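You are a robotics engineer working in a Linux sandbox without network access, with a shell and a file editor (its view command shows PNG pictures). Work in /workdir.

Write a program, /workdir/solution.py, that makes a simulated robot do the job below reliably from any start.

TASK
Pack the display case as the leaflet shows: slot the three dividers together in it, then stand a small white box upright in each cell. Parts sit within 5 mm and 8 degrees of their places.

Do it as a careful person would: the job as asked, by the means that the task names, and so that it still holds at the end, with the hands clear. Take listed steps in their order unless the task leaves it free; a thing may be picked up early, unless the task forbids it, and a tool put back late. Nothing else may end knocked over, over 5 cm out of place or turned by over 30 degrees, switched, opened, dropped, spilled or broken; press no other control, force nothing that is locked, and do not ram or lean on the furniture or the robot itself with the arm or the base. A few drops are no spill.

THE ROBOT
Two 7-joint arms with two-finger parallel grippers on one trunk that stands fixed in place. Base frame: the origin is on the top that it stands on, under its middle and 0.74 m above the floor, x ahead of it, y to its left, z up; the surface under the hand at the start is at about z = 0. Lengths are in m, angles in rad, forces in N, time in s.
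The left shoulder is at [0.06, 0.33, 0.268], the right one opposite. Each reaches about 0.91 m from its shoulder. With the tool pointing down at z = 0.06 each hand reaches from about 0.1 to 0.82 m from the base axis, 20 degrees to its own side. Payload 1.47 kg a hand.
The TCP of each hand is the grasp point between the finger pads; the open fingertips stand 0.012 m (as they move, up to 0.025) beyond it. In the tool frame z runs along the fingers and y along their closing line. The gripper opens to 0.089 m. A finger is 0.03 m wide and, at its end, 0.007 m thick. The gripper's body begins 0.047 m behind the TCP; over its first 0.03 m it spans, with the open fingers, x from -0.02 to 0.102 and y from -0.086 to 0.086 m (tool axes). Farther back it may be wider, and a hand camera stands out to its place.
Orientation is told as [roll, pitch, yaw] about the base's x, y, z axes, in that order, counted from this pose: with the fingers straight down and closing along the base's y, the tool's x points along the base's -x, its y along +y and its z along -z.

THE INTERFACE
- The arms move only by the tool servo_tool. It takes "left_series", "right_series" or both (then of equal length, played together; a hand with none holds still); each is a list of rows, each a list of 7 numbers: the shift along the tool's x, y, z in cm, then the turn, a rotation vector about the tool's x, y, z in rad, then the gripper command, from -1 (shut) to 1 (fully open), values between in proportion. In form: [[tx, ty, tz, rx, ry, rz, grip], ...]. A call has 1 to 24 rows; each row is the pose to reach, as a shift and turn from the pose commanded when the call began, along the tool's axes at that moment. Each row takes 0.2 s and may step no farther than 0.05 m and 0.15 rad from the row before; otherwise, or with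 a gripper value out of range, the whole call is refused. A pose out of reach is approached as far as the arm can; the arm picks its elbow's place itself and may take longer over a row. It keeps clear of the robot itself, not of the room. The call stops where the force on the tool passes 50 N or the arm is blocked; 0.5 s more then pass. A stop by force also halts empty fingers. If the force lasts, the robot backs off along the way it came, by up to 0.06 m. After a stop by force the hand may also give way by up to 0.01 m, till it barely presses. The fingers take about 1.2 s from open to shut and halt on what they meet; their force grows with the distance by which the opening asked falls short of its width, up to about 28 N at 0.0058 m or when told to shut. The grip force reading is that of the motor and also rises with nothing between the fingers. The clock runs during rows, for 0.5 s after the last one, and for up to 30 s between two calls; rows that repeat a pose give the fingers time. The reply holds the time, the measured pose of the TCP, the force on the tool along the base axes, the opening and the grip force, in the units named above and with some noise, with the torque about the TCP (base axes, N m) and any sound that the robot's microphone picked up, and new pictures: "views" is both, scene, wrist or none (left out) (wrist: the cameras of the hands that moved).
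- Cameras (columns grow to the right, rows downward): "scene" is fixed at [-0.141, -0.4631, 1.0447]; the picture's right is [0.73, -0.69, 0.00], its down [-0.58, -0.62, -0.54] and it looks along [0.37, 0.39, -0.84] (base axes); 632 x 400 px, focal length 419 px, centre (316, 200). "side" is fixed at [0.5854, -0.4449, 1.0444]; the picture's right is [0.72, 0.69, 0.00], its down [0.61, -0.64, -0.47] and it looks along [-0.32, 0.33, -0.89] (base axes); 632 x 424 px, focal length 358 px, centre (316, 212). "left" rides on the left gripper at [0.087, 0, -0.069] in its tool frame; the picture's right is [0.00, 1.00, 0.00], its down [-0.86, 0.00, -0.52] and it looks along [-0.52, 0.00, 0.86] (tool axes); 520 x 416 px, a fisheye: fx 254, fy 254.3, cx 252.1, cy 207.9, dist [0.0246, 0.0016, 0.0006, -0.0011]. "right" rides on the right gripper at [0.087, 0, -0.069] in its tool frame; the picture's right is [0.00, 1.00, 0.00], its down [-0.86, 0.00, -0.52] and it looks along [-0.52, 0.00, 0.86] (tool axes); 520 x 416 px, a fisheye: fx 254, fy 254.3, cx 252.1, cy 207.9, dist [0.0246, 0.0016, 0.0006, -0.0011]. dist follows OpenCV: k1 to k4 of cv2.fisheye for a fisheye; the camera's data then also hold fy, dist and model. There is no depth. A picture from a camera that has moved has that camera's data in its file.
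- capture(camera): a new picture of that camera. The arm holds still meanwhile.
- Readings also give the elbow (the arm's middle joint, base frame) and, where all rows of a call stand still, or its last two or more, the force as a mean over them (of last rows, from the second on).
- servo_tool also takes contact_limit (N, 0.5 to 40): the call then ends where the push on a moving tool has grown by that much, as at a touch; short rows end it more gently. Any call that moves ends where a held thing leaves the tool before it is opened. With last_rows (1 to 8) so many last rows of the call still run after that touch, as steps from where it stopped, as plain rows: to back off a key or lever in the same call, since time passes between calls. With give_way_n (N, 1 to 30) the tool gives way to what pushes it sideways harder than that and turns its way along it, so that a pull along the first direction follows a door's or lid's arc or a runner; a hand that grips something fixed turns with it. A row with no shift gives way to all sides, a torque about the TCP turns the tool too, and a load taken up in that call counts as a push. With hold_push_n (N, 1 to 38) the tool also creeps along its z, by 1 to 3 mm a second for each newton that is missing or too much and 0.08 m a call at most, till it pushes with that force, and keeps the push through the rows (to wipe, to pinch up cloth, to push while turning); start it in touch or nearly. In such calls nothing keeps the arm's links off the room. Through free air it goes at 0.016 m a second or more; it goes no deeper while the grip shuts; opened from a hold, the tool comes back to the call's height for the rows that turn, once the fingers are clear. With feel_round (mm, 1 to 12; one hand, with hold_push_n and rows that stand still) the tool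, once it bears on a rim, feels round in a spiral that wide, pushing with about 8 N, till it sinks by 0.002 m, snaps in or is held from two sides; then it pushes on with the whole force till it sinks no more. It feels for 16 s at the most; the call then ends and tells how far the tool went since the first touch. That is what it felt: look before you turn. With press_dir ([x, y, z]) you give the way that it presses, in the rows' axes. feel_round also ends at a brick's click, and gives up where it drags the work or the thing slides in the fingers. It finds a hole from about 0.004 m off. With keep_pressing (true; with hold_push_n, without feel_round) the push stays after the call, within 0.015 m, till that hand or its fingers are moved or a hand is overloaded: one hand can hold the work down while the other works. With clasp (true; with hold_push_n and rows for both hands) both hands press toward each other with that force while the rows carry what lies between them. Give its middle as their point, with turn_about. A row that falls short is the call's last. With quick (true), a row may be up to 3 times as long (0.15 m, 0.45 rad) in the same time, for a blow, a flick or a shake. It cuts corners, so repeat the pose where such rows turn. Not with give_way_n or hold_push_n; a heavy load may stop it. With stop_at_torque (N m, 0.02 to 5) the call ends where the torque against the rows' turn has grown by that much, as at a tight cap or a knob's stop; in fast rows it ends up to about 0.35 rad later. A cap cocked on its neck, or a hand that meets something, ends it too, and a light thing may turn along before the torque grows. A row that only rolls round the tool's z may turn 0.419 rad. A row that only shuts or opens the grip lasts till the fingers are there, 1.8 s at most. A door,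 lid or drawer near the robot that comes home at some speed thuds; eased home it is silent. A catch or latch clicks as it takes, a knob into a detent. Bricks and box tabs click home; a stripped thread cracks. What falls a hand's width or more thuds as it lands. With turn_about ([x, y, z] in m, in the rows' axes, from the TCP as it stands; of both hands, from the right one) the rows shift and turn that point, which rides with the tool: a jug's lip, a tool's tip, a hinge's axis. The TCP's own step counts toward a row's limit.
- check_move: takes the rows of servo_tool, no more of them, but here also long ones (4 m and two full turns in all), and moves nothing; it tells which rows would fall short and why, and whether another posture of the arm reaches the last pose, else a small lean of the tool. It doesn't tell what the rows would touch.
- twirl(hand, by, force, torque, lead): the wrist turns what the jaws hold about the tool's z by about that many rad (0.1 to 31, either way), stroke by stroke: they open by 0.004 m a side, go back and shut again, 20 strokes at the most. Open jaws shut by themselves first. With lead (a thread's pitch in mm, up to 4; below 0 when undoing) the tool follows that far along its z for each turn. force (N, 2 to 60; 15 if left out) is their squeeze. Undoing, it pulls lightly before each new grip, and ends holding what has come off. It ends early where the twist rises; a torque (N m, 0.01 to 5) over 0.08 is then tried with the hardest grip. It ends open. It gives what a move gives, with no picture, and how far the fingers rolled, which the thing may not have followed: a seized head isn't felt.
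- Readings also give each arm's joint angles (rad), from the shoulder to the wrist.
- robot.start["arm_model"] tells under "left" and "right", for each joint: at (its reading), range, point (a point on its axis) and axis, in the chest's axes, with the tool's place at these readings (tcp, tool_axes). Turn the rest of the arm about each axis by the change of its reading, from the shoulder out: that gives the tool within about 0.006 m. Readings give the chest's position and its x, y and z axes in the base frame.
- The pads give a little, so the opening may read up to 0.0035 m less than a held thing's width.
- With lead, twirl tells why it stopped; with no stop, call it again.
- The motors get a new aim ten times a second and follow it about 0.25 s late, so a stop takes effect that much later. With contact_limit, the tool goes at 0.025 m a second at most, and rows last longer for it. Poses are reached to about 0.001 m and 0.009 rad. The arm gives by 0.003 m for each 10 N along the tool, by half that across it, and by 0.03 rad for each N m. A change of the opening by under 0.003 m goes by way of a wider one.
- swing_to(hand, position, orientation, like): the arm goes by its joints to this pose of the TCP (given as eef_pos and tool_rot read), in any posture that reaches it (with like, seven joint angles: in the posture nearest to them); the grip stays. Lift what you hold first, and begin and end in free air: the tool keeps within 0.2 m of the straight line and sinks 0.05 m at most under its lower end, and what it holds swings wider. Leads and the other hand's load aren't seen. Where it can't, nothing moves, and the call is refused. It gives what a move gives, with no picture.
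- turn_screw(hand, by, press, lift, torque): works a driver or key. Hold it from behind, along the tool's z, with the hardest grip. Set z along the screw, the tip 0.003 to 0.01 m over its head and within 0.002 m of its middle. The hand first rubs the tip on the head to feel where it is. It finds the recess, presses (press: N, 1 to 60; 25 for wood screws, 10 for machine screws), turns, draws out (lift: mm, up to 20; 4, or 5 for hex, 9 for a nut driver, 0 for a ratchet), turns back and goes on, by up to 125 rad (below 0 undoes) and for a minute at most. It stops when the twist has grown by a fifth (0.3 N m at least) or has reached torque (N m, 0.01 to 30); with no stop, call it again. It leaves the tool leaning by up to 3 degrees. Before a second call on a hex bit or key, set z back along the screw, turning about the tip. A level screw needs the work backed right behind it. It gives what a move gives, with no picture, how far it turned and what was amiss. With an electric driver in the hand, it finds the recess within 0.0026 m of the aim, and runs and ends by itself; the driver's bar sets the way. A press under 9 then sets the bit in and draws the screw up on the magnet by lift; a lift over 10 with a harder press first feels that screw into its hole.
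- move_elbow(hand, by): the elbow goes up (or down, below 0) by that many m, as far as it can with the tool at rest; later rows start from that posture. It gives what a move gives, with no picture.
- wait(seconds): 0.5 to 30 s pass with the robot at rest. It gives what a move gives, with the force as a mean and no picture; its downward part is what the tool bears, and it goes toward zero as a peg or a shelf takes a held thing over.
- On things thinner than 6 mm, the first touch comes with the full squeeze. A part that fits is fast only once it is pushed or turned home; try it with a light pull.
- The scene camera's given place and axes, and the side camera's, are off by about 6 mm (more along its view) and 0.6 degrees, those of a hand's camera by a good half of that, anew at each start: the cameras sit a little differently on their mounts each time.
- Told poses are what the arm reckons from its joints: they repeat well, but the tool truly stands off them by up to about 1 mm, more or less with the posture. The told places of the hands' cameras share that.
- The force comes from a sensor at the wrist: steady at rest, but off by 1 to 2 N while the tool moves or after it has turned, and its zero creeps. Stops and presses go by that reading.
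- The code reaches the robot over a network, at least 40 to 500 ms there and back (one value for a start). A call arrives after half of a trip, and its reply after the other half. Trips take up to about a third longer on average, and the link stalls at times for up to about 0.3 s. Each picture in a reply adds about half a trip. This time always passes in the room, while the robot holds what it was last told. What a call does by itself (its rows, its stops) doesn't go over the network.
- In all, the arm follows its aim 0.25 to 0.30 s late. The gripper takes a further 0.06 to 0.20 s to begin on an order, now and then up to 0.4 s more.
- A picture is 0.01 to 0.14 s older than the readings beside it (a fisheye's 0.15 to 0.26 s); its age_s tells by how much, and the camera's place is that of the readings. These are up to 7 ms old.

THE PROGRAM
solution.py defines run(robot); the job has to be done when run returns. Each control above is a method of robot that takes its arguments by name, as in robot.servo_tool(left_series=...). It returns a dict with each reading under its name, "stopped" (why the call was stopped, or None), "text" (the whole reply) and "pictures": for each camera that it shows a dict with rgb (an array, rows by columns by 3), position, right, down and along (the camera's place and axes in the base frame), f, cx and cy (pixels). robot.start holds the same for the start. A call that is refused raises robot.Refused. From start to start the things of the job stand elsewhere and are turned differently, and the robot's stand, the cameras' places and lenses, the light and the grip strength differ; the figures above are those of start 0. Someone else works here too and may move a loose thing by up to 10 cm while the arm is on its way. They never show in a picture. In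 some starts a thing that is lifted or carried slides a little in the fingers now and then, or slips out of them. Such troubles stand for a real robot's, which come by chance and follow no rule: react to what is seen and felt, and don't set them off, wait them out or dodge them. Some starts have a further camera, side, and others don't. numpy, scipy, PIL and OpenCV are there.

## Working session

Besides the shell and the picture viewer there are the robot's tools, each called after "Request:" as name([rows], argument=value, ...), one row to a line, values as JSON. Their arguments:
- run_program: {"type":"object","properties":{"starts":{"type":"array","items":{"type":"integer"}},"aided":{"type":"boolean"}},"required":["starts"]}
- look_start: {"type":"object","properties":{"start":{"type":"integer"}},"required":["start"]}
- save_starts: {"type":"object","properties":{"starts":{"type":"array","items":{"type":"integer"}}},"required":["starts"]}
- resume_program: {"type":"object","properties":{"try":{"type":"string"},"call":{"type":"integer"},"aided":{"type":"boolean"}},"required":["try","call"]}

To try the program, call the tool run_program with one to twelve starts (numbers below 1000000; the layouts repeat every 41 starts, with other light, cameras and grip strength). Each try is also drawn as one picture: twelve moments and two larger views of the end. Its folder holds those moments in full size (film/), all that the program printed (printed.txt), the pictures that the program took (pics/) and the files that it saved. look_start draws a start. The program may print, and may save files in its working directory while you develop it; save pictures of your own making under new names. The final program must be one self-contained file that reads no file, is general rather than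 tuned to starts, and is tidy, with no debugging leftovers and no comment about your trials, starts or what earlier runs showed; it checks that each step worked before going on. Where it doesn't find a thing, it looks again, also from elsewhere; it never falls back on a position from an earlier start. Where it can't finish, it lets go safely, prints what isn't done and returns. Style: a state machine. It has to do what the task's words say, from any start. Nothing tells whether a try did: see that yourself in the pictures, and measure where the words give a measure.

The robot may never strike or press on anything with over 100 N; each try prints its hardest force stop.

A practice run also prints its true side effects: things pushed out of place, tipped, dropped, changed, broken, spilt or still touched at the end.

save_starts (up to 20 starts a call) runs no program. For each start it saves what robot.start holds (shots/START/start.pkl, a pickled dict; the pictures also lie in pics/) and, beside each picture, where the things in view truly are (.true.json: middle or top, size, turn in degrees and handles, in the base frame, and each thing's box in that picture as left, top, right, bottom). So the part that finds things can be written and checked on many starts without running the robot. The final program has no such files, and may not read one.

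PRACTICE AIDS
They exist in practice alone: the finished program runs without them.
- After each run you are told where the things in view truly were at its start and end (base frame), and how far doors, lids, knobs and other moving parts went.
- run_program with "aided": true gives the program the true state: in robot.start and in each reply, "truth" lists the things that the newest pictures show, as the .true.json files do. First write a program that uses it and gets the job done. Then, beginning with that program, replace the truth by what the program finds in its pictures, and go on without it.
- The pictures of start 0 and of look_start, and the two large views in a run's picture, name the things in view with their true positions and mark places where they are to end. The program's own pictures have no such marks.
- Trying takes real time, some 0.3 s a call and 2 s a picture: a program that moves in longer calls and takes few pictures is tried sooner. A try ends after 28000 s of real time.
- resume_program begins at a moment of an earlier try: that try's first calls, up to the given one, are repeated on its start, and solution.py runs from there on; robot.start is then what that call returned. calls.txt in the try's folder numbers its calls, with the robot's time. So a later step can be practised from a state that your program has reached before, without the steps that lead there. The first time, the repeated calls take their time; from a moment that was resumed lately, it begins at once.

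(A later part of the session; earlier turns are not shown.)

```bash
cd /workdir/dev; cat p3_plan.py p3b_rescue.py
```

```text
# ------------------------------------------------------------------------------ planning

MAST = np.array([(0.03, 0, 0.085, 0.04), (0, 0, 0.03, 0.045), (-0.07, 0, 0.085, 0.04)]
                + [(*point, 0.024) for point in np.linspace((0, 0, 0.1), (-0.19, 0, 0.75), 20)])
CARRY_FLOOR = 0.145     # the lowest that a load's underside travels
# A long divider is held off its middle, where the fingers would land on the short one.
PICKING_OFFSETS = {"box": (0, -0.02, 0.02), "short divider": (0, 0.02), "long divider": (0.03, 0.05)}
TAKING_OFFSETS = {"box": (0, -0.02, 0.02), "short divider": (0, -0.03, 0.03, -0.055, 0.055),
                  "long divider": (0.03, -0.03, 0.055, -0.055)}


@dataclass
class Transfer:
    """One way to take a part and put it somewhere."""
    arm: Arm
    part: Thing
    grasp: np.ndarray   # the tool's pose in the part's frame
    goal: np.ndarray    # the part's pose when put down
    cost: float
    packs: bool = True  # False if the part is only stood elsewhere

    @property
    def key(self):
        return self.arm, self.part, *self.grasp.round(3).flat, *self.goal[:2, 0].round()


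class Bench:
    """What is known to stand on the bench, and the ways round it."""

    def __init__(self, arms):
        self.arms = arms
        self.things = []
        self.stand = None

    def all(self, kind, packed=None):
        return [t for t in self.things if kind in t.kind and packed in (None, t.packed)]

    @property
    def case(self):
        return next(iter(self.all("case")), None)

    @property
    def packing(self):
        """The case and what is in it."""
        return [thing for thing in self.things if thing.packed or thing is self.case]

    def solids(self, skip=()):
        """The things in detail, with what holds the case and the dividers, and the arms."""
        def block(kind, owner, middle, size):
            return Thing(kind, at_height(owner, 0) @ frame(middle), size=size)

        case, (length, width, height) = self.case.pose, SIZES["case"]
        solids = [thing for thing in self.things if thing not in (*skip, self.case)]
        solids.append(block("lining", case, (0, 0, CARD / 2), (length - CARD, width - CARD, CARD)))
        for s in (-1, 1):
            for kind, inset in (("wall", CARD / 2), ("lining", 3 * CARD / 2)):
                solids += [block(kind, case, (s * (length - inset) / 2, 0, height / 2), (CARD / 2, width - inset, height)),
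                           block(kind, case, (0, s * (width - inset) / 2, height / 2), (length - inset, CARD / 2, height))]
            solids += [block("bracket", case, (s * (length / 2 + 0.004), 0, 0.015), (0.006, width + 0.012, 0.03)),
                       block("bracket", case, (s * (length / 2 + 0.016), 0, 0.002), (0.03, width + 0.012, 0.004))]
        if self.stand:
            solids.append(block("plate", self.stand.pose, (0, 0, STAND_FLOOR / 2), SIZES["plate"]))
            solids += [block("jaws", self.stand.pose, (x, y, 0.015), (0.024, 0.024, 0.03))
                       for x in (-0.055, 0.055) for _, y in STAND_SLOTS]
        return solids + [block("flange", frame(arm.shoulder), (0, 0, 0.006), (0.11, 0.11, 0.012)) for arm in self.arms]

    def room(self, balls, skip=()):
        """The least gap between the balls and the things, the mast and the back board."""
        points, radii = balls[:, :3], balls[:, 3]
        gaps = [thing.distance(points) for thing in self.things if thing not in skip]
        if self.case:
            gaps.append(self.case.middle[0] + BOARD_BEHIND_CASE - points[:, 0])
        return min([ball_gap(balls, MAST)] + [(gap - radii).min() for gap in gaps])

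    def leeway(self, arm, pose, joints, opening, other, load=None, skip=()):
        """The least gap round the arm, its hand and its load (balls in the tool frame); `other` is the other arm."""
        links = arm.link_balls(joints)
        hand = placed_balls(pose, hand_balls(opening))
        moving = np.r_[links[3:], hand]
        gap = min(self.room(moving, skip), ball_gap(moving, other) - 0.018, ball_gap(hand, links[:6]) - 0.014)
        if load is not None:
            load = placed_balls(pose, load)
            gap = min(gap, self.room(load, skip), ball_gap(load, np.r_[links, other]), load[:, 2].min() - 0.05)
        return gap

    def free_spots(self, part):
        """Spots of the bench with room for `part`, those midway between the arms first."""
        spots = lattice(np.arange(0.25, 0.52, 0.03), np.arange(-0.45, 0.46, 0.03), [0.03])
        for thing in filter(None, [*self.things, self.stand]):
            spots = spots[thing.distance(spots) > part.half[0] + 0.04]
        return sorted(spots, key=lambda spot: np.hypot(spot[0] - 0.35, spot[1]))

    def ways(self, arm, start, end):
        """Paths from `start` to `end`, shortest first; each turns the hand the way its wrist allows."""
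        a, b = start[:3, 3], end[:3, 3]
        headings = []
        for pose in (start, end):
            nominal = arm.azimuth(pose[:3, 3]) + arm.span_and_roll(pose)[1]
            headings.append(nominal + wrap(heading_of(pose) - nominal))
        tilts = [inverse(upright(pose[:3, 3], heading_of(pose))) @ pose for pose in (start, end)]
        z = (a[2] + b[2]) / 2
        vias = [[]] + [[(x, (a[1] + b[1]) / 2, z)] for x in (0.2, 0.27, 0.34, 0.41)]
        vias += [[(x, a[1], a[2]), (x, b[1], b[2])] for x in (0.27, 0.34, 0.41)]
        vias += [[(b[0], a[1], z)], [(a[0], b[1], z)]]
        for radius in (0.27, 0.34, 0.44):
            angles = np.linspace(arm.azimuth(a), arm.azimuth(b), 4)
            vias.append([(*(arm.shoulder[:2] + radius * np.array([np.cos(t), np.sin(t)])), z) for t in angles])
        for top in (max(a[2], b[2]), 0.36):
            vias.append([(*a[:2], max(a[2], top)), (*b[:2], max(b[2], top))])
        lines = [np.array([a, *via, b]) for via in vias]
        lengths = [np.r_[0, np.cumsum(np.linalg.norm(np.diff(line, axis=0), axis=1) + 1e-6)] for line in lines]
        for line, length in sorted(zip(lines, lengths), key=lambda pair: pair[1][-1]):
            for window in ((0, 1), (0.3, 0.7), (0.5, 1), (0, 0.5)):
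                turning = abs(headings[1] - headings[0]) / (window[1] - window[0])
                path = []
                for share in np.linspace(0, 1, 2 + int(max(length[-1] / 0.04, turning / 0.13)))[1:]:
                    position = [np.interp(share * length[-1], length, axis) for axis in line.T]
                    turned = np.interp(share, window, (0, 1))
                    path.append(upright(position, np.interp(turned, (0, 1), headings)) @ between(*tilts, turned))
                yield path

    def routes(self, arm, start, end, opening, load=None, skip=()):
        """The clear paths from `start` to `end`; those that pass something narrowly come last."""
        last, other = arm.elbow_up(end), arm.other.balls()
        if last is None:
            return
        at_start, at_end = (self.leeway(arm, pose, joints, opening, other, load, skip)
                            for pose, joints in ((start, arm.joints), (end, last)))
        needed, wanted = np.minimum((0.005, 0.015), min(at_start, at_end) - 0.003)
        narrow = []
        for path in self.ways(arm, start, end) if at_end > 0 else ():
            joints, gap = arm.joints, np.inf
            for pose in path:
                joints = arm.solve(pose, joints)
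                if joints is None or abs(joints[6]) > 3.0:
                    break
                gap = min(gap, self.leeway(arm, pose, joints, opening, other, load, skip))
                if gap < needed:
                    break
            else:
                if gap < wanted:
                    narrow.append((-gap, path))
                else:
                    yield path
        yield from (path for _, path in sorted(narrow, key=first_of))

    def column_cost(self, arm, part, grasp, pose, opening, skip):
        """What it costs to hold `part` at `pose` and straight above it, up to carrying height."""
        low = pose @ grasp
        high = lifted(part, pose) @ grasp
        cost = arm.strain(low) + arm.strain(high)
        if not np.isfinite(cost):
            return np.inf
        gap = np.inf
        for share in (0, 0.5, 1):
            tool = between(low, high, share)
            joints = arm.elbow_up(tool)
            if joints is None:
                return np.inf
            gap = min(gap, self.leeway(arm, tool, joints, opening, arm.other.parked_balls, skip=skip))
        return cost + 3 * max(0, 1 - gap / 0.015) ** 2 if gap > 0 else np.inf

    def pickups(self, part):
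        """The (arm, grasp, cost) by which `part` can be lifted from where it stands, cheapest first."""
        options = [(arm, grasp, cost + self.column_cost(arm, part, grasp, part.pose, approach_opening(part), [part]))
                   for arm in self.arms for grasp, cost in grasps(part, PICKING_OFFSETS)]
        return sorted((option for option in options if np.isfinite(option[2])), key=lambda option: option[2])

    def cheapest_transfer(self, part, goal, pickups, barred):
        """The cheapest way to bring `part` to `goal`, either end first, or None."""
        best, least = None, np.inf
        for (arm, grasp, cost), pose in itertools.product(pickups, (goal, goal @ HALF_TURN)):
            option = Transfer(arm, part, grasp, pose, cost)
            if cost < least and option.key not in barred:
                option.cost += self.column_cost(arm, part, grasp, pose, 2 * part.half[1], [part, *self.packing])
                if option.cost < least:
                    best, least = option, option.cost
        return best


def ball_gap(first, second):
    distances = np.linalg.norm(first[:, None, :3] - second[None, :, :3], axis=2)
    return (distances - first[:, None, 3] - second[None, :, 3]).min()


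def lifted(part, pose):
    return at_height(pose, CARRY_FLOOR + np.abs(pose[2, :3]) @ part.half)


def load_balls(part, grasp):
    points = carry(inverse(grasp), part.skin())
    return np.c_[points, np.zeros(len(points))]


def approach_opening(part):
    return 2 * part.half[1] + 0.020


def width_in(part, grasp):
    return 2 * part.half[np.abs(grasp[:3, 1]).argmax()]


def pinch(part, end, offset, lean, edge=0):
    """The tool's pose in the part's frame for a pinch on its top, or on the edge so many quarter turns on."""
    depth = 0.022 if part.kind == "box" else 0.030
    beyond = fingertip(2 * part.half[1]) * np.cos(lean) + FINGER_WIDTH / 2 * abs(np.sin(lean))
    position = (offset - 0.012 * np.sin(lean), 0, part.half[0 if edge % 2 else 2] - depth + beyond)
    return frame(rotvec=(0, edge * np.pi / 2, 0)) @ upright((0, 0, 0), end) @ tool_pose(position, 0, lean)


def grasps(part, offsets):
    """Pinches on the top of `part`, with their costs; the first of the offsets is the best."""
    for end, offset, lean in itertools.product((0, np.pi), offsets[part.kind], (0, 0.2, -0.2, 0.4, -0.4)):
        yield pinch(part, end, offset, lean), 2.5 * abs(lean) + 1.2 * (offset != offsets[part.kind][0])


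def suits_packing(part, grasp):
    """Whether the part can be lowered into the case in this grasp."""
    x, _, z = carry(grasp, (0, 0, fingertip(2 * part.half[1])))
    least = 0.02 if part.kind == "long divider" else 0
    return slant_of(grasp) < 0.5 and least <= abs(x) < part.half[0] - 0.025 and 0.007 < part.half[2] - z < 0.042


def view_pose(target, heading, lean, distance):
    """The tool pose from which the hand's camera sees `target` clear of the fingers."""
    pose = tool_pose(target, heading, lean)
    return pose @ frame(-CAMERA_PLACE - distance * np.array([-np.sin(0.28), 0, np.cos(0.28)]))


# ------------------------------------------------------------------------------ planning for fallen parts

SPAN_ROLL = 0.1         # of the hand, so that one finger comes down beside a flat divider before the other
TIPPING_LEAN = 0.35     # of the two hands that tip a box up, away from it
TIPPING_LEVEL = 0.039   # where their fingertips touch the lying box
TIPPING_SQUEEZE = 0.003
TIPPED_FREE = 0.8       # from this angle on, the bench holds the box's foot without the second hand
TIPPED_UP = 1.36        # from this one, it settles by its own weight
STANDOFF = 0.08


@dataclass
class Seizure:
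    """One way to take a part as it lies."""
    grasp: np.ndarray   # the tool's pose in the part's frame once the fingers have shut
    reach: np.ndarray   # its pose there as the fingers arrive
    opening: float
    cost: float
    first: int = 0      # where the fingers span a divider's height: the side of the one that leads
    arm: Arm = None

    @property
    def key(self):
        return tuple(self.reach.round(3).flat)


def seizures(part):
    """Pinches on all four edges, also somewhat askew, and for a divider spans across either face."""
    x, y, z = part.half
    for edge, end, lean in itertools.product(range(4), (0, np.pi), (0, 0.35, -0.35, 0.7, -0.7)):
        offsets = np.arange(0.01, (z if edge % 2 else x) - 0.008, 0.02)
        for offset in (*offsets, *-offsets):
            grasp = pinch(part, end, offset, lean, edge)
            cost = 0.7 * abs(lean) + 0.5 * abs(offset) / x + 1.2 * (not suits_packing(part, grasp))
            for skew in (0, 0.25, -0.25, 0.5, -0.5):
                opening = min(2 * y / np.cos(skew) + 0.03 * abs(skew) + 0.016, FULL_OPENING)
                yield Seizure(grasp, grasp @ turned_about((0, 0, 0.012), (skew, 0, 0)), opening, cost + 2.5 * abs(skew))
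    offsets = np.arange(-0.1, 0.11, 0.02) if part.kind != "box" else np.zeros(0)
    for face, end, lean, first in itertools.product((-1, 1), (0, np.pi), (0, 0.35, -0.35), (-1, 1)):
        for offset in offsets[np.abs(offsets) < x - 0.018]:
            tips = frame((offset, 0, 0), (face * np.pi / 2, 0, 0)) @ tool_pose((0, 0, 0), end, lean)
            rolled = tips @ frame((0, first * 0.005, 0)) @ turned_about((0, first * z, 0), (first * SPAN_ROLL, 0, 0))
            tip = fingertip(FULL_OPENING)
            yield Seizure(backed_off(tips, tip - 0.003), backed_off(rolled, tip + 0.004), FULL_OPENING,
                          1.8 + 20 * abs(offset) + 2 * abs(lean), first)


def way_in(reach):
    """The poses by which the hand comes down to `reach`, the last stretch along its fingers."""
    before = backed_off(reach, 0.04)
    return [at_height(before, max(before[2, 3] + 0.03, HAND_FLOOR + 0.04)), before, reach]


def swept_hand(poses, opening):
    balls = hand_balls(opening)
    return np.concatenate([placed_balls(shifted(a, share * (b - a)[:3, 3]), balls)
                           for a, b in zip(poses, poses[1:]) for share in (0, 0.15, 0.35, 0.6, 0.8)])


@dataclass
class Tipping:
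    """Two hands tip a lying box up: one backs its foot while the other lifts the opposite face."""
    hinge: np.ndarray   # on the edge that stays on the bench, with x toward the face that rises
    backer: Arm
    turns: tuple        # of the backing and the lifting hand, from the hinge's x

    def tool(self, lifts, angle, squeeze=0.0):
        """The pose of the backing or the lifting hand when the box has risen by `angle`."""
        length, thickness, _ = SIZES["box"]
        outward = 1 if lifts else -1
        overhang = (thickness - TIPPING_LEVEL) * np.tan(max(0, angle - TIPPING_LEAN))
        touch = carry(frame(rotvec=(0, -angle, 0)), (length - squeeze if lifts else -overhang, 0, TIPPING_LEVEL))
        hand = tool_pose((outward * FINGER_THICKNESS, 0, fingertip(0)), self.turns[lifts])
        return self.hinge @ frame(touch, (0, outward * TIPPING_LEAN, 0)) @ hand

    def start(self, lifts):
        return shifted(self.tool(lifts, 0), (0.008 if lifts else -0.005) * self.hinge[:3, 0])

    @property
    def backers_exit(self):
        return shifted(self.tool(False, TIPPED_FREE), -0.045 * self.hinge[:3, 0] + 0.02 * UP)

    def strokes(self, backing, lifting):
        """Pairs of paths for the two hands, from the poses at which they touch the box."""
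        ahead = self.hinge[:3, 0]
        moved = replace(self, hinge=shifted(self.hinge, (backing - self.tool(False, 0))[:3, 3] @ ahead * ahead))
        squeeze = TIPPING_SQUEEZE + (moved.tool(True, 0) - lifting)[:3, 3] @ ahead
        angles = np.r_[0, 0, np.linspace(0, TIPPED_FREE, 22)]
        yield ([shifted(moved.tool(False, angle), -0.002 * UP) for angle in angles],
               [moved.tool(True, angle, squeeze) for angle in angles])
        shares = np.minimum(np.arange(1, 25) / 12, 1)
        yield ([between(moved.tool(False, TIPPED_FREE), moved.backers_exit, share) for share in shares],
               [moved.tool(True, angle, squeeze) for angle in np.linspace(TIPPED_FREE, TIPPED_UP, 25)[1:]])


class Rescue:
    """Works out how to get a fallen part back into a grasp that suits packing."""

    def __init__(self, bench, part):
        self.bench, self.part = bench, part
        solids = bench.solids([part])
        self.to_solids = np.array([inverse(solid.pose)[:3] for solid in solids])
        self.halves = np.array([solid.half for solid in solids])

    def gap(self, balls):
        """The least gap between the balls and the bench with all that is on it."""
        local = self.to_solids[..., :3] @ balls[:, :3].T + self.to_solids[..., 3:]
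        outside = np.maximum(np.abs(local) - self.halves[..., None], 0)
        distances = np.minimum(np.sqrt((outside ** 2).sum(axis=1).min(axis=0)), balls[:, 2])
        return min((distances - balls[:, 3]).min(), self.bench.room(balls, self.bench.things))

    def tightness(self, poses, opening):
        gap = self.gap(swept_hand(poses, opening))
        return max(0, 1 - gap / 0.008) if gap > 0.0015 else np.inf

    def strain(self, poses):
        """What it costs the arms to take up their poses ({arm: pose}); infinite where a link would touch."""
        cost = sum(arm.strain(pose) for arm, pose in poses.items())
        links = {arm: arm.parked_balls for arm in self.bench.arms}
        for arm, pose in poses.items():
            joints = arm.elbow_up(pose) if np.isfinite(cost) else None
            if joints is None or abs(joints[6]) > 2.9:
                return np.inf
            links[arm] = arm.link_balls(joints)
        for arm, pose in poses.items():
            hand = placed_balls(pose, hand_balls(0.05))
            gap = min(self.gap(links[arm][3:]) - 0.01, ball_gap(hand, links[arm][:6]) - 0.014,
                      ball_gap(np.r_[links[arm], hand], links[arm.other]) - 0.018)
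            cost += max(0, 1 - gap / 0.04) if gap > 0 else np.inf
        return cost

    def easiest_arm(self, poses):
        """(cost, arm) for the arm that goes through the poses most easily."""
        return min(((max(self.strain({arm: pose}) for pose in poses), arm) for arm in self.bench.arms), key=first_of)

    def seizure(self, pose, barred):
        """The best way to take the part if it lies at `pose`, or None."""
        options = [(option.cost + slant_of(pose @ option.reach) * (2.5 if option.first else 1), option)
                   for option in self.seizures if (pose @ option.reach)[2, 2] < 0.1 and option.key not in barred]
        best, least = None, np.inf
        for cost, option in sorted(options, key=first_of):
            if cost > least - 0.2:
                break
            reach = pose @ option.reach
            shut = (pose @ option.grasp @ frame((0, -0.007 * option.first, -0.007))) if option.first else reach
            path = [*way_in(reach), shut, shifted(shut, 0.1 * UP)]
            cost += self.tightness(path, option.opening)
            if cost < least and (suits_packing(self.part, option.grasp) or self.takeovers(option.grasp)):
                strain, arm = self.easiest_arm([path[0], reach])
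                if cost + strain < least:
                    best, least = replace(option, arm=arm), cost + strain
        return best

    def seizures(self):
        return list(seizures(self.part))

    def takeovers(self, given):
        """The grasps, with their costs, in which the other hand can take the part out of the grasp `given`."""
        giver = placed_balls(given, hand_balls(min(width_in(self.part, given) + 0.016, FULL_OPENING)))
        taker = hand_balls(approach_opening(self.part))
        gaps = [(grasp, cost, ball_gap(giver, placed_balls(grasp, taker))) for grasp, cost in grasps(self.part, TAKING_OFFSETS)]
        return [(grasp, cost + 4 * max(0, 1 - gap / 0.03)) for grasp, cost, gap in gaps if gap > 0.012]

    def meeting(self, giver, given, taken):
        """The pose in mid-air at which both arms best reach their grasps on the part, or None."""
        wrists = [backed_off(grasp, WRIST_LENGTH)[:3, 3] for grasp in (given, taken)]
        left = giver.side * unit(wrists[0] - wrists[1])
        ahead = unit(np.cross(left, wrists[0] + wrists[1] + 1e-4))
        level = np.eye(4)
        level[:3, :3] = ahead, left, np.cross(ahead, left)
        options = []
        for x, pitch, yaw in itertools.product((0.33, 0.27), np.arange(-3, 3.1, 0.4), (0, -0.35, 0.35)):
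            pose = upright((x, 0, 0.37), yaw) @ frame(rotvec=(0, pitch, 0)) @ level
            tools = {giver: pose @ given, giver.other: pose @ taken}
            options.append((sum(slant_of(tool) - 0.5 * tool[0, 2] for tool in tools.values()) + abs(yaw), pose, tools))
        best, least = None, np.inf
        for cost, pose, tools in sorted(options, key=first_of):
            if cost < least:
                waiting = {arm: backed_off(tool, STANDOFF) for arm, tool in tools.items()}
                cost += self.strain(tools) + self.strain(waiting) + self.tightness([*tools.values()] * 2, 0.05)
                if cost < least:
                    best, least = pose, cost
        return best

    def tipping(self, pose, barred):
        """The best way to tip the box up if it lies flat on the bench at `pose`, or None."""
        if self.part.kind != "box" or pose[2, 3] > self.part.half[1] + 0.005:
            return None
        options = []
        for quarter, backer, *turns in itertools.product(range(4), self.bench.arms, *[(-np.pi / 2, np.pi / 2)] * 2):
            yaw = np.arctan2(pose[1, 2], pose[0, 2]) + quarter * np.pi / 2
            way = Tipping(upright((*pose[:2, 3], 0), yaw) @ frame((-self.part.half[0], 0, 0)), backer, tuple(turns))
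            backing = [*way_in(way.start(False)), way.tool(False, TIPPED_FREE), way.backers_exit]
            lifting = [*way_in(way.start(True)), way.tool(True, TIPPED_FREE), way.tool(True, TIPPED_UP)]
            cost = 1.5 * (quarter > 0) + sum(self.tightness(path + path[-1:], 0) for path in (backing, lifting))
            for pair in zip(backing, lifting):
                if np.isfinite(cost):
                    cost += self.strain(dict(zip((backer, backer.other), pair))) / len(backing)
            if np.isfinite(cost) and (backer, way.turns) not in barred:
                options.append((cost, way))
        return min(options, key=first_of, default=(0, None))[1]

    def drag(self, barred):
        """(arm, first and last tool pose) to drag the part to where it can be taken, or toward open ground."""
        part, options = self.part, []
        skin = np.c_[carry(part.pose, part.skin()) + 0.008 * UP, np.zeros(len(part.skin()))]
        snug = min(0.004, self.gap(skin) - 0.0005)
        for angle in np.arange(0, 2 * np.pi, np.pi / 6):
            for count in range(1, 49):
                shift = 0.005 * count * np.array([np.cos(angle), np.sin(angle), 0])
                if self.gap(skin + (*shift, 0)) < (snug if count < 4 else 0.004) or (part.middle + shift)[0] < 0.05:
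                    break
                if count in (6, 12, 20, 32, 48):
                    options.append((count + 20 * np.linalg.norm(part.middle[:2] + shift[:2] - (0.3, 0)), shift))
        strokes = []
        for _, shift in sorted(options, key=first_of):
            stroke, pose = self.stroke(shift), shifted(part.pose, 0.85 * shift)
            if stroke and (self.tipping(pose, barred) or self.seizure(pose, barred)):
                return stroke
            strokes += [stroke] if stroke else []
        return min(strokes, key=lambda stroke: np.linalg.norm(stroke[2][:2, 3] - (0.3, 0)), default=None)

    def stroke(self, shift):
        """(arm, first and last tool pose) to move the part by `shift` with the shut fingers on its upper face."""
        part, options = self.part, []
        face = np.abs(part.pose[2, :3] / part.half).argmax()
        middle = part.middle + part.pose[:3, face] * np.sign(part.pose[2, face]) * part.half[face]
        for share, heading in itertools.product((0, -0.5, 0.5), np.arange(0, 2 * np.pi, np.pi / 3)):
            start = tool_pose(middle + share * part.half[0] * part.pose[:3, 0] + fingertip(0) * UP, heading)
            path = [*way_in(start)[:2], shifted(start, 0.003 * UP), shifted(start, shift + 0.003 * UP)]
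            if not (share and options) and np.isfinite(self.tightness([*path, way_in(path[-1])[0]], 0)):
                cost, arm = self.easiest_arm([path[0], path[-1]])
                options += [(cost, (arm, start, shifted(start, shift)))] if np.isfinite(cost) else []
        return min(options, key=first_of, default=(0, None))[1]
```

```bash
cd /workdir/dev; cat p4_vision.py
```

```text
# ------------------------------------------------------------------------------ pictures

STRIPE_SIDE = 0.0165    # the two pink stripes on a box's top, from its middle
BOX_ROUNDING = 0.002
CARDS = ("short divider", "long divider", "stand")


class View:
    """A picture from a hand's camera, with the place that it was taken from."""

    def __init__(self, picture, arm):
        self.rgb = picture["rgb"].astype(np.float32) + 4
        self.usual_red = np.median(self.rgb[..., 0])
        self.arm, self.tool = arm, arm.pose
        self.robot_balls = np.r_[arm.link_balls(arm.joints), arm.other.balls()]
        self.focus = np.array([picture["f"], picture["fy"]])
        self.centre = np.array([picture["cx"], picture["cy"]])
        self.distortion = np.r_[picture["dist"][::-1], 1]
        self.clear = self.clear_of_hand(arm.opening)

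    @property
    def pose(self):
        return self.tool @ self.arm.camera_mount @ frame(self.arm.camera_error[:3], self.arm.camera_error[3:6])

    @property
    def eye(self):
        return self.pose[:3, 3]

    def pixels(self, points):
        local = carry(inverse(self.pose), points)
        radius = np.maximum(np.hypot(local[..., 0], local[..., 1]), 1e-9)
        angle = np.minimum(np.arctan2(radius, local[..., 2]), 1.5)
        scale = angle * np.polyval(self.distortion, angle ** 2) / radius
        return self.centre + self.focus * (1 + self.arm.camera_error[6]) * local[..., :2] * scale[..., None]

    def rays(self):
        """The direction in which each pixel looks."""
        rows, columns = np.indices(self.clear.shape)
        flat = (np.dstack([columns, rows]) - self.centre) / (self.focus * (1 + self.arm.camera_error[6]))
        angles = np.linspace(0, 1.5, 100)
        angle = np.interp(np.linalg.norm(flat, axis=-1), angles * np.polyval(self.distortion, angles ** 2), angles)
        return np.dstack([unit(flat) * np.sin(angle)[..., None], np.cos(angle)]) @ self.pose[:3, :3].T

    def clear_of_hand(self, opening):
        """2 where the picture shows the room, 1 on the gripper, 0 outside the lens's circle."""
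        lens, mask = np.zeros(self.rgb.shape[:2], np.uint8), np.full(self.rgb.shape[:2], 2, np.uint8)
        cv2.circle(lens, self.centre.astype(int).tolist(), int(1.06 * self.focus[0]), 1, -1)
        tip, pad = fingertip(opening), opening / 2
        solids = [[(x, y, z) for x in (-0.02, 0.03) for y in (-0.05, 0, 0.05) for z in (-0.058, -0.07)]]
        finger = ((-0.001, -0.002), (0.009, -0.002), (-0.001, 0.06), (0.016, 0.04))
        links = ((0, 0.04), (0.028, 0.042), (0.05, 0.09), (-0.01, 0.09))
        for side, outline in itertools.product((-1, 1), (finger, links)):
            solids.append([(x, side * (pad + y), tip - z) for x in (-0.017, 0.017) for y, z in outline])
        for solid in solids:
            cv2.fillConvexPoly(mask, cv2.convexHull(self.pixels(carry(self.tool, solid)).astype(np.int32)), 1)
        return (lens * mask).astype(np.float32)

    def blurred(self, width):
        view = copy.copy(self)
        view.rgb = cv2.GaussianBlur(self.rgb, (0, 0), width)
        return view

    def sample(self, points, hiders=()):
        """The colours at a table of points, and whether each point is in sight."""
        pixels = self.pixels(points).astype(np.float32)
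        before_fingers = (points - self.tool[:3, 3]) @ self.tool[:3, 0] > 0.02
        seen = cv2.remap(self.clear, pixels, None, cv2.INTER_LINEAR) + before_fingers > 1.99
        for thing in hiders:
            seen &= ~thing.hides(points, self.eye)
        return np.maximum(cv2.remap(self.rgb, pixels, None, cv2.INTER_LINEAR), 4), seen


def ramp(values, low, high):
    return np.clip((values - low) / (high - low), 0, 1)


def brownness(colours):
    red, green, blue = np.moveaxis(colours, -1, 0)
    return ramp(blue / red, 0.82, 0.7) * ramp(blue / green, 0.93, 0.86) * ramp(green / red, 1.02, 0.95)


def pinkness(colours):
    return np.log(colours[..., 0] / colours[..., 1])


def lattice(*axes):
    return np.array(list(itertools.product(*axes)), float)


# ------------------------------------------------------------------------------ finding things
# A likeness tells, for each of many upright poses, how much (0 to 1) a view looks as if the
# thing stood there. `look(probes)` gives the colours at points of the thing's own frame.


def outline_probes(half_length, half_width, margin):
    """Three points by each side of a rectangle, `margin` outside it."""
    shares = np.array([-0.65, 0, 0.65])
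    return np.r_[lattice((-half_length - margin, half_length + margin), shares * half_width, [0]),
                 lattice((-half_width - margin, half_width + margin), shares * half_length, [0])[:, (1, 0, 2)]]


def lighter_inside(inside, outside):
    sides = ramp(inside[..., 0] / outside[..., 0], 1.04, 1.3).reshape(-1, 4, 3).mean(axis=2)
    return 0.75 * sides.mean(axis=1) + 0.25 * sides.min(axis=1)


def case_likeness(look, half):
    inside, outside = (brownness(look(outline_probes(*half[:2], margin) + UP * half[2])) for margin in (-0.007, 0.005))
    return (inside * (1 - outside)).mean(axis=1) * brownness(look(outline_probes(*half[:2] / 2, 0) + UP * half[2])).mean(axis=1)


def leaflet_likeness(look, half):
    """Judged by its lower half, since its top is mostly out of the picture."""
    def border(margin):
        return look(np.r_[lattice((-half[0] - margin, half[0] + margin), [0], half[2] * np.array([-0.85, -0.5, -0.15])),
                          lattice(np.linspace(-0.9, 0.9, 6) * half[0], [0], [-half[2] - margin])])

    outside = border(0.012)
    sheet = look(lattice(np.linspace(-0.9, 0.9, 6) * half[0], [0], half[2] * np.array([-0.9, -0.5, -0.1])))
    light = ramp(sheet[..., 0] / np.median(outside[..., 0], axis=1, keepdims=True), 1.1, 1.4).mean(axis=1)
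    return lighter_inside(border(-0.012), outside) * ramp(light, 0.2, 0.75)


def box_likeness(look, half):
    inside, outside = (look(outline_probes(*half[:2], margin) + UP * half[2]) for margin in (-0.005, 0.004))
    lengthwise = np.linspace(-0.045, 0.045, 4)
    stripes, plain = (look(lattice(lengthwise, (-y, y), half[2:])) for y in (STRIPE_SIDE, 0.006))
    glare = ramp(plain[..., 1], 250, 257)
    striped = np.maximum(ramp(pinkness(stripes) - pinkness(plain), 0.005, 0.04), 0.6 * glare).mean(axis=1)
    white = ramp(np.ptp(np.log(plain[..., 0] / plain[..., 2]), axis=1), 0.35, 0.2) * (1 - brownness(plain).mean(axis=1))
    return white * np.sqrt(lighter_inside(inside, outside) * striped)


def divider_likeness(look, half):
    lengthwise = np.linspace(-1, 1, 8) * (half[0] - 0.005)

    def brown(xs, y, heights):
        return [brownness(look(lattice(xs, [side * y], heights))) for side in (-1, 1)]

    face = np.maximum(*brown(lengthwise, 0.001, (0, half[2] - 0.004))).mean(axis=1)
    beside = np.minimum(*brown(lengthwise, 0.006, half[2:])).mean(axis=1)
    beyond = np.maximum(*brown((-half[0] - 0.007, half[0] + 0.007), 0.001, [half[2] - 0.004])).mean(axis=1)
    return face ** 2 * (1 - 0.7 * beside) * (1 - 0.5 * beyond)


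def stand_likeness(look, _half):
    return np.mean([divider_likeness(lambda probes, y=y: look(probes + (0, y, 0)), np.array(SIZES[kind]) / 2)
                    for kind, y in STAND_SLOTS], axis=0)


def plate_likeness(look, half):
    return lighter_inside(*(look(outline_probes(*half[:2], margin) + UP * half[2]) for margin in (-0.004, 0.006)))


LIKENESSES = {"case": case_likeness, "leaflet": leaflet_likeness, "box": box_likeness, "stand": stand_likeness,
              "short divider": divider_likeness, "long divider": divider_likeness, "plate": plate_likeness}


def standing(kind, place):
    """The thing as it stands on the bench or in its stand at (x, y, yaw)."""
    lean = LEAFLET_LEAN if kind == "leaflet" else 0
    z = SIZES[kind][2] / 2 * np.cos(lean) + (STAND_FLOOR if kind in CARDS else 0)
    return Thing(kind, upright((*place[:2], z), place[2]) @ frame(rotvec=(-lean, 0, 0)))


def place_of(thing):
    return np.array([*thing.middle[:2], yaw_of(thing.pose)])


def likeness(kind, places, views, hiders):
    """The likeness over all views for each place (x, y, yaw); near, steep and whole views count most."""
    model = standing(kind, (0, 0, 0))
    total, weights = np.zeros(len(places)), np.full(len(places), 0.1)
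    middles = np.c_[places[:, :2], np.full(len(places), model.middle[2] + model.half[2] * (kind != "leaflet"))]
    for view in views:
        way = view.eye - middles
        shown = np.flatnonzero(unit(way) @ view.pose[:3, 2] < -0.5)
        sights = []

        def look(probes):
            x, y, z = carry(model.pose, probes).T
            spots = places[shown, :1] + 1j * places[shown, 1:2] + np.exp(1j * places[shown, 2:]) * (x + 1j * y)
            colours, seen = view.sample(np.dstack(np.broadcast_arrays(spots.real, spots.imag, z)))
            sights.append(seen)
            return colours

        if len(shown):
            score = LIKENESSES[kind](look, model.half)
            weight = ramp(np.hstack(sights).mean(axis=1), 0.6, 1) ** 3
            weight *= unit(way[shown])[:, 2] ** 2 / np.linalg.norm(way[shown], axis=1)
            for thing in hiders:
                weight *= ~thing.hides(middles[shown], view.eye)
            total[shown] += weight * score
            weights[shown] += weight
    return total / weights


def likely_spots(kind, spots, views, hiders):
    """The spots (x, y) where the views best agree on the colour of the thing's middle."""
    model = standing(kind, (0, 0, 0))
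    if kind in CARDS:
        probes = lattice([0], [0], (0, 0.02, 0.04))
    else:
        probes = lattice((-0.012, 0.012), (-0.012, 0.012), [model.half[2] * (kind != "leaflet")])
    points = np.c_[spots, np.full(len(spots), model.middle[2])][:, None] + probes
    total, count = np.zeros(len(spots)), np.ones(len(spots))
    for view, chunk in itertools.product(views, np.array_split(np.arange(len(spots)), 1 + len(spots) // 30000)):
        colours, seen = view.sample(points[chunk], hiders)
        brown = brownness(colours)
        fits = brown if kind not in ("box", "leaflet") else ramp(colours[..., 0] / view.usual_red, 0.9, 2) * (1 - brown)
        total[chunk] += (fits * seen).sum(axis=1)
        count[chunk] += seen.sum(axis=1)
    return spots[np.argsort(-total / count)[:700 if kind in CARDS else 1500]]


def find(kind, views, known, most, least=0.5):
    """Up to `most` things of a kind that stand clear of the known ones: [(likeness, thing)], best first."""
    pitch = 0.01 if kind in ("case", "leaflet") else 0.005
    hiders = [thing for thing in known if thing.kind == "leaflet"]
    spots = lattice(np.arange(-0.1, 0.85, pitch), np.arange(-0.95, 0.95, pitch))
    for thing in known:
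        spots = spots[thing.distance(np.c_[spots, np.full(len(spots), 0.07)]) > 0.015]
    spots = likely_spots(kind, spots, views, hiders)
    yaws = np.linspace(-np.pi, 0, 36, endpoint=False)
    scores = np.array([likeness(kind, np.c_[spots, np.full(len(spots), yaw)], views, hiders) for yaw in yaws])
    places, scores = np.c_[spots, yaws[scores.argmax(axis=0)]], scores.max(axis=0)
    found = []
    for _ in range(most + 6):
        if scores.max() < least / 2:
            break
        place = places[scores.argmax()]
        scores[np.linalg.norm(spots - place[:2], axis=1) < 0.025] = 0
        found.append(home_in(kind, place, views, hiders, 0.6 * pitch, 2))
    return without_overlaps([pair for pair in found if pair[0] >= least], known)[:most]


def home_in(kind, place, views, hiders, pitch, count):
    """(likeness, thing) for the best place within `count` steps of `place`."""
    for step, count in ((pitch, count), (pitch * 2 / 3, 2), (pitch / 3, 2)):
        trials = place + lattice(*[range(-count, count + 1)] * 3) * step * (1, 1, 2 / SIZES[kind][0])
        trials = trials[np.abs(trials[:, 2] - place[2]) < np.pi / 4]
        results = likeness(kind, trials, views, hiders)
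        place = trials[results >= 0.97 * results.max()].mean(axis=0)
    return results.max(), standing(kind, place)


def without_overlaps(found, known):
    kept = []
    for score, thing in sorted(found, key=lambda pair: -pair[0]):
        spine = carry(thing.pose, lattice(np.linspace(-0.6, 0.6, 9) * thing.half[0], [0], [0]))
        if all(other.distance(spine).min() > 0.012 for other in known + [t for _, t in kept]):
            kept.append((score, thing))
    return kept


# ------------------------------------------------------------------------------ measuring
# A mark is a short straight piece of a thing's outline or pattern. Its response rates each
# place across it, from right to left; above 1 means that the mark shows there.


def steps(profile, spacing, blur=0.0007):
    """The height of the step at each place of a profile."""
    return ndimage.gaussian_filter1d(profile, blur / spacing, axis=0, order=1, mode="nearest") * 2.5 * blur / spacing


def card_edge(colours, spacing):
    """Card, whether light or dark, gives way to something that isn't brown."""
    profile = colours.mean(axis=0)
    strangeness = profile @ (-0.5, 0, 1)
    inside, outside = (np.roll(strangeness / profile.mean(axis=1), round(way / spacing)) for way in (0.002, -0.002))
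    return steps(strangeness, spacing) * ramp(inside, 0.4, 0.3) * ramp(outside, 0.15, 0.4) / 6


def card_end(colours, spacing):
    """A card seen edge on ends: the colour along its line becomes that of its surroundings."""
    strangeness = ndimage.gaussian_filter1d(colours @ (-0.5, 0, 1), 1, axis=0)
    beside = np.maximum(strangeness[0], strangeness[-1])
    return steps(np.clip(strangeness.min(axis=0) / np.maximum(beside, 10), 0, 1), spacing, 0.0013) / 0.25


def box_edge(colours, spacing):
    return -steps(colours.mean(axis=0) @ (1.3, 0, -0.5), spacing) / 8


def stripe(colours, spacing):
    rise, half_width = steps(pinkness(colours.mean(axis=0)), spacing), round(0.0035 / spacing)
    return np.minimum(np.roll(rise, half_width), -np.roll(rise, -half_width)) / 0.015


@dataclass
class Mark:
    response: object
    middle: np.ndarray
    along: np.ndarray
    length: float

    @property
    def left(self):
        return np.cross(UP, self.along)


def marks_along(response, start, end, length):
    start, end = np.array(start, float), np.array(end, float)
    whole = np.linalg.norm(end - start)
    count = max(1, round(whole / length))
    return [Mark(response, start + (end - start) * (k + 0.5) / count, unit(end - start), whole / count)
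            for k in range(count)]


def marks_of(thing, eye):
    """The marks, in the thing's frame, that show from `eye`; the thing lies to their right."""
    x, y, z = thing.half
    eye = carry(inverse(thing.pose), eye)
    marks = []
    for s in (-1, 1):
        if thing.kind == "case":
            marks += marks_along(card_edge, (s * 0.008, s * y, z), (s * (x - 0.004), s * y, z), 0.02)
            marks += marks_along(card_edge, (-s * (x - 0.004), s * y, z), (-s * 0.008, s * y, z), 0.02)
            marks += marks_along(card_edge, (s * x, s * (y - 0.004), z), (s * x, -s * (y - 0.004), z), 0.02)
        elif thing.kind == "box":
            marks += marks_along(stripe, (-0.05, s * STRIPE_SIDE, z), (0.05, s * STRIPE_SIDE, z), 0.02)
            side, end = rounded_edge(y, z, s * eye[1], eye[2]), rounded_edge(x, z, s * eye[0], eye[2])
            marks += marks_along(box_edge, (-s * 0.05, s * side[0], side[1]), (s * 0.05, s * side[0], side[1]), 0.033)
            marks += marks_along(box_edge, (s * end[0], s * 0.012, end[1]), (s * end[0], -s * 0.012, end[1]), 0.012)
            if s * eye[0] > x + 0.015 and not thing.packed:
                marks += marks_along(box_edge, (s * x, s * 0.012, 0.002 - z), (s * x, -s * 0.012, 0.002 - z), 0.012)
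        else:
            if s * eye[1] < y:
                marks += marks_along(card_edge, (-s * (x - 0.004), s * y, z), (s * (x - 0.004), s * y, z), 0.016)
            lower_corner = -z + 0.005 if thing.kind == "long divider" else 0.005
            corner = (s * x, 0, z if s * eye[0] < x else lower_corner)
            marks.append(Mark(card_end, np.array(corner), np.array([0, -s, 0]), 0.010))
    return marks


def rounded_edge(half, top, eye_out, eye_up):
    """Where on a box's rounded top edge the light top seems to end: (outward, upward)."""
    angle = np.clip(np.arctan2(eye_up - top, half - eye_out), 0, np.pi / 2)
    return half - BOX_ROUNDING * (1 - np.sin(angle)), top - BOX_ROUNDING * (1 - np.cos(angle))


def sight(view, thing, reach, hiders):
    """Seeks the thing's marks, all together, within `reach` of where they should be: [(mark, pixel)]."""
    spacing = 0.00025
    across = np.arange(-reach - 0.006, reach + 0.006, spacing)
    hiders = [other for other in hiders if other is not thing and other.distance(thing.middle) < 0.3]
    marks = marks_of(thing, view.eye)
    shifts = np.linspace(-reach, reach, 1 + 2 * round(reach / 0.001))
    changes = lattice(shifts, shifts, shifts / thing.half[0])
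    responses, offsets, votes = [], [], -20 * np.linalg.norm(changes[:, :2], axis=1)
    for mark in marks:
        along = np.linspace(-0.5, 0.5, 2 + int(mark.length / 0.0007)) * mark.length
        points = carry(thing.pose, mark.middle + across[:, None] * mark.left + along[:, None, None] * mark.along)
        colours, seen = view.sample(points)
        seen = seen.all(axis=0) & view.sample(points[[0, -1]], hiders)[1].all(axis=0)
        responses.append(np.maximum(mark.response(colours, spacing), 0) * ndimage.binary_erosion(seen, iterations=6))
        offsets.append(changes @ (*mark.left[:2], mark.middle @ mark.along))
        votes = votes + np.interp(offsets[-1], across, np.log1p(responses[-1] ** 2))
    found = []
    for mark, response, offset in zip(marks, responses, offsets):
        k = np.clip(np.argmax(response * (np.abs(across - offset[votes.argmax()]) < 0.0015 + reach / 8)), 1, len(across) - 2)
        before, peak, after = response[k - 1:k + 2]
        if peak > max(1, before, after) and min(before, after) > 0:
            place = across[k] + spacing * (after - before) / (4 * peak - 2 * before - 2 * after)
            found.append((mark, view.pixels(carry(thing.pose, mark.middle + place * mark.left))))
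    return found


def misses(view, pose, sightings):
    """By how many pixels the marks of a thing at `pose` miss their sightings."""
    if not sightings:
        return np.zeros(0)
    middles, alongs, pixels = map(np.array, zip(*[(mark.middle, mark.along, pixel) for mark, pixel in sightings]))
    expected = view.pixels(carry(pose, middles))
    way = unit(view.pixels(carry(pose, middles + 0.001 * alongs)) - expected)
    return way[:, 0] * (pixels - expected)[:, 1] - way[:, 1] * (pixels - expected)[:, 0]


def best_fit(residuals, spreads):
    """The changes, each expected within its spread, that best do away with the residuals (pixels)."""
    spreads = np.array(spreads)

    def without_strays(scaled):
        errors = residuals(scaled * spreads)
        return np.r_[2 * np.sign(errors) * np.sqrt(np.log1p((errors / 0.7) ** 2)), scaled]

    rough = least_squares(lambda scaled: np.r_[residuals(scaled * spreads), 0.3 * scaled], 0 * spreads, loss="soft_l1")
    return least_squares(without_strays, rough.x).x * spreads


def nudged(pose, change):
    return pose @ upright((change[0], change[1], 0), change[2])


def measure(thing, view, reach, hiders, spreads=(0.005, 0.005, 0.05)):
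    """Moves an upright thing to where the view shows it; gives the marks that agree with that."""
    expected = thing.pose
    for within in (reach, 0.6 * reach, 0.002):
        sightings = sight(view, thing, within, hiders)
        thing.pose = nudged(expected, best_fit(lambda change: misses(view, nudged(expected, change), sightings), spreads))
    return [mark for (mark, _), miss in zip(sightings, misses(view, thing.pose, sightings)) if abs(miss) < 2]


def calibrate(views, case, hiders, camera_spreads):
    """Finds, from several views of the case, its pose and how their camera sits on its mount.

    Gives the number of marks that agree with the result.
    """
    arm = views[0].arm
    known_error = arm.camera_error
    for reach in (0.014, 0.003):
        sightings = [sight(view, case, reach, hiders) for view in views]

        def residuals(change):
            arm.camera_error = known_error + change[3:]
            return np.concatenate([misses(v, nudged(case.pose, change), s) for v, s in zip(views, sightings)])

        change = best_fit(residuals, [0.01, 0.01, 0.1, *camera_spreads])
        errors = residuals(change)
        case.pose = nudged(case.pose, change)
    return np.sum(np.abs(errors) < 1)


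# ------------------------------------------------------------------------------ the part in the hand

SLIDE_LIMITS = (-0.009, -0.0015, -0.024, -0.25, -0.02), (0.009, 0.0015, 0.012, 0.25, 0.02)


class Hold:
    """A part in the fingers, watched for sliding by comparing its pattern with the picture of the grip."""

    def __init__(self, part, grasp):
        self.part, self.grasp, self.width = part, grasp, width_in(part, grasp)

    def possible_poses(self):
        """Poses in the tool frame to which the part may have slid between the pads."""
        slides = lattice(np.arange(-3, 4) * 0.005, [0], np.arange(-2, 6) * 0.005, [0], np.arange(-20, 21) * 0.06, [0])
        return frames(slides[:, :3], slides[:, 3:]) @ inverse(self.grasp)

    def correct(self, pose):
        """Takes over a measured pose in the tool frame, as far as the pads leave the part free."""
        across = pose[:3, np.abs(pose[1, :3]).argmax()]
        pose = turned_about(pose[:3, 3], np.cross(across, (0, np.sign(across[1]), 0))) @ pose
        self.grasp = inverse(shifted(pose, (0, -pose[1, 3], 0)))

    def watch(self, view):
        """Takes note of the pattern of the part, which is upright and pinched at its top."""
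        part = self.part
        part.pose = view.tool @ inverse(self.grasp)
        measure(part, view, 0.004, [], (0.002, 0.002, 0.0002))
        self.grasp = self.first_grasp = inverse(part.pose) @ view.tool
        x, _, z = part.half
        near = np.sign(self.grasp[0, 0])
        held_at = near * self.grasp[0, 3]
        if part.kind == "box":
            top = np.arange(held_at - 0.03, x - BOX_ROUNDING, 0.001)
            path = np.r_[lattice(top, [z]), lattice([x], np.arange(z - 0.01, -z + 0.015, -0.003))]
            across, self.stride, self.blur = np.linspace(-0.0215, 0.0215, 24), 0.003, 1.8
        else:
            path = lattice(np.arange(max(-x, held_at - 0.07), x + 0.009, 0.001), [z])
            across, self.stride, self.blur = (-0.001, 0, 0.001), 0.0015, 0.8
        self.points = np.array([[(near * along, side, height) for side in across] for along, height in path])
        self.shown = ((np.abs(path[:, 0] - held_at + 0.003) > 0.022) | (part.kind == "box"))[:, None, None]
        self.slide = np.zeros(5)
        self.pattern = self.patterns(view.blurred(self.blur), [self.slide])[0]

    def slid(self, slide):
        """The part's pose in the tool frame after a shift (x, y, z) and a turn (y, z) round the pinch."""
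        return inverse(self.first_grasp) @ frame(slide[:3]) @ turned_about(self.first_grasp[:3, 3], (0, *slide[3:]))

    def patterns(self, view, slides):
        """For each slide the fine detail, free of shadows, that the view shows where the part would be."""
        points = np.array([carry(view.tool @ self.slid(slide), self.points.reshape(-1, 3)) for slide in slides])
        colours = view.sample(points)[0].reshape(-1, *self.points.shape) + 8
        detail = np.log(colours.sum(axis=-1, keepdims=True))
        detail -= ndimage.gaussian_filter1d(detail, 3, axis=1)
        if self.part.kind == "box":
            detail = np.concatenate([detail, 2 * pinkness(colours)[..., None]], axis=-1)
            detail -= detail.mean(axis=2, keepdims=True)
            detail -= 0.7 * ndimage.gaussian_filter1d(detail, 5, axis=1)
        return unit((np.tanh(detail / 0.3) * self.shown).reshape(len(slides), -1))

    def polish(self, view, slide, scale):
        """Gauss-Newton steps from `slide`; gives the agreement and the slide that they end with."""
        for share in (0.5, 0.5, 0.3, 0.3, 0.2, 0.2, 0.1, 0.1, 0.1, 0.1):
            probes = np.diag(scale * share)
            slopes = (self.patterns(view, slide + probes) - self.patterns(view, slide - probes)).T / 2
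            step = np.linalg.lstsq(slopes, self.pattern - self.patterns(view, [slide])[0], rcond=None)[0] @ probes
            trials = np.clip(slide + np.outer((0, 0.5, 1, 2, 4), step), *SLIDE_LIMITS)
            agreements = self.patterns(view, trials) @ self.pattern
            slide = trials[agreements.argmax()]
        return agreements.max(), slide

    def update(self, view):
        """Finds how the part now sits in the fingers; gives how well its pattern agrees with that (up to 1)."""
        view = view.blurred(self.blur)
        unmoved = self.patterns(view, [self.slide])[0] @ self.pattern
        if unmoved > 0.85:
            return unmoved
        scale = self.stride * np.array([1, 0.6, 1, 20, 15])
        slides = lattice(*[np.arange(np.ceil(low / s), high // s + 1) * s for low, high, s in zip(*SLIDE_LIMITS, scale)])
        scores = np.concatenate([self.patterns(view, chunk) @ self.pattern
                                 for chunk in np.array_split(slides, 1 + len(slides) // 200)])
        results = [(unmoved, self.slide), self.polish(view, self.slide, scale)]
        for _ in range(6):
            slide = slides[scores.argmax()]
            scores[np.all(np.abs(slides - slide) < 2.5 * scale, axis=1)] = -1
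            results.append(self.polish(view, slide, scale))

        def doubt(result):
            """A slide is believed only if it explains the picture much better; parts slide down, not along."""
            along, _, _, pitch, _ = change = result[1] - self.slide
            return np.log(1.02 - result[0]) + 0.45 * change.any() + (along / 0.006) ** 2 + (pitch / 0.2) ** 2

        agreement, self.slide = min(results, key=doubt)
        self.grasp = inverse(self.slid(self.slide))
        return agreement
```

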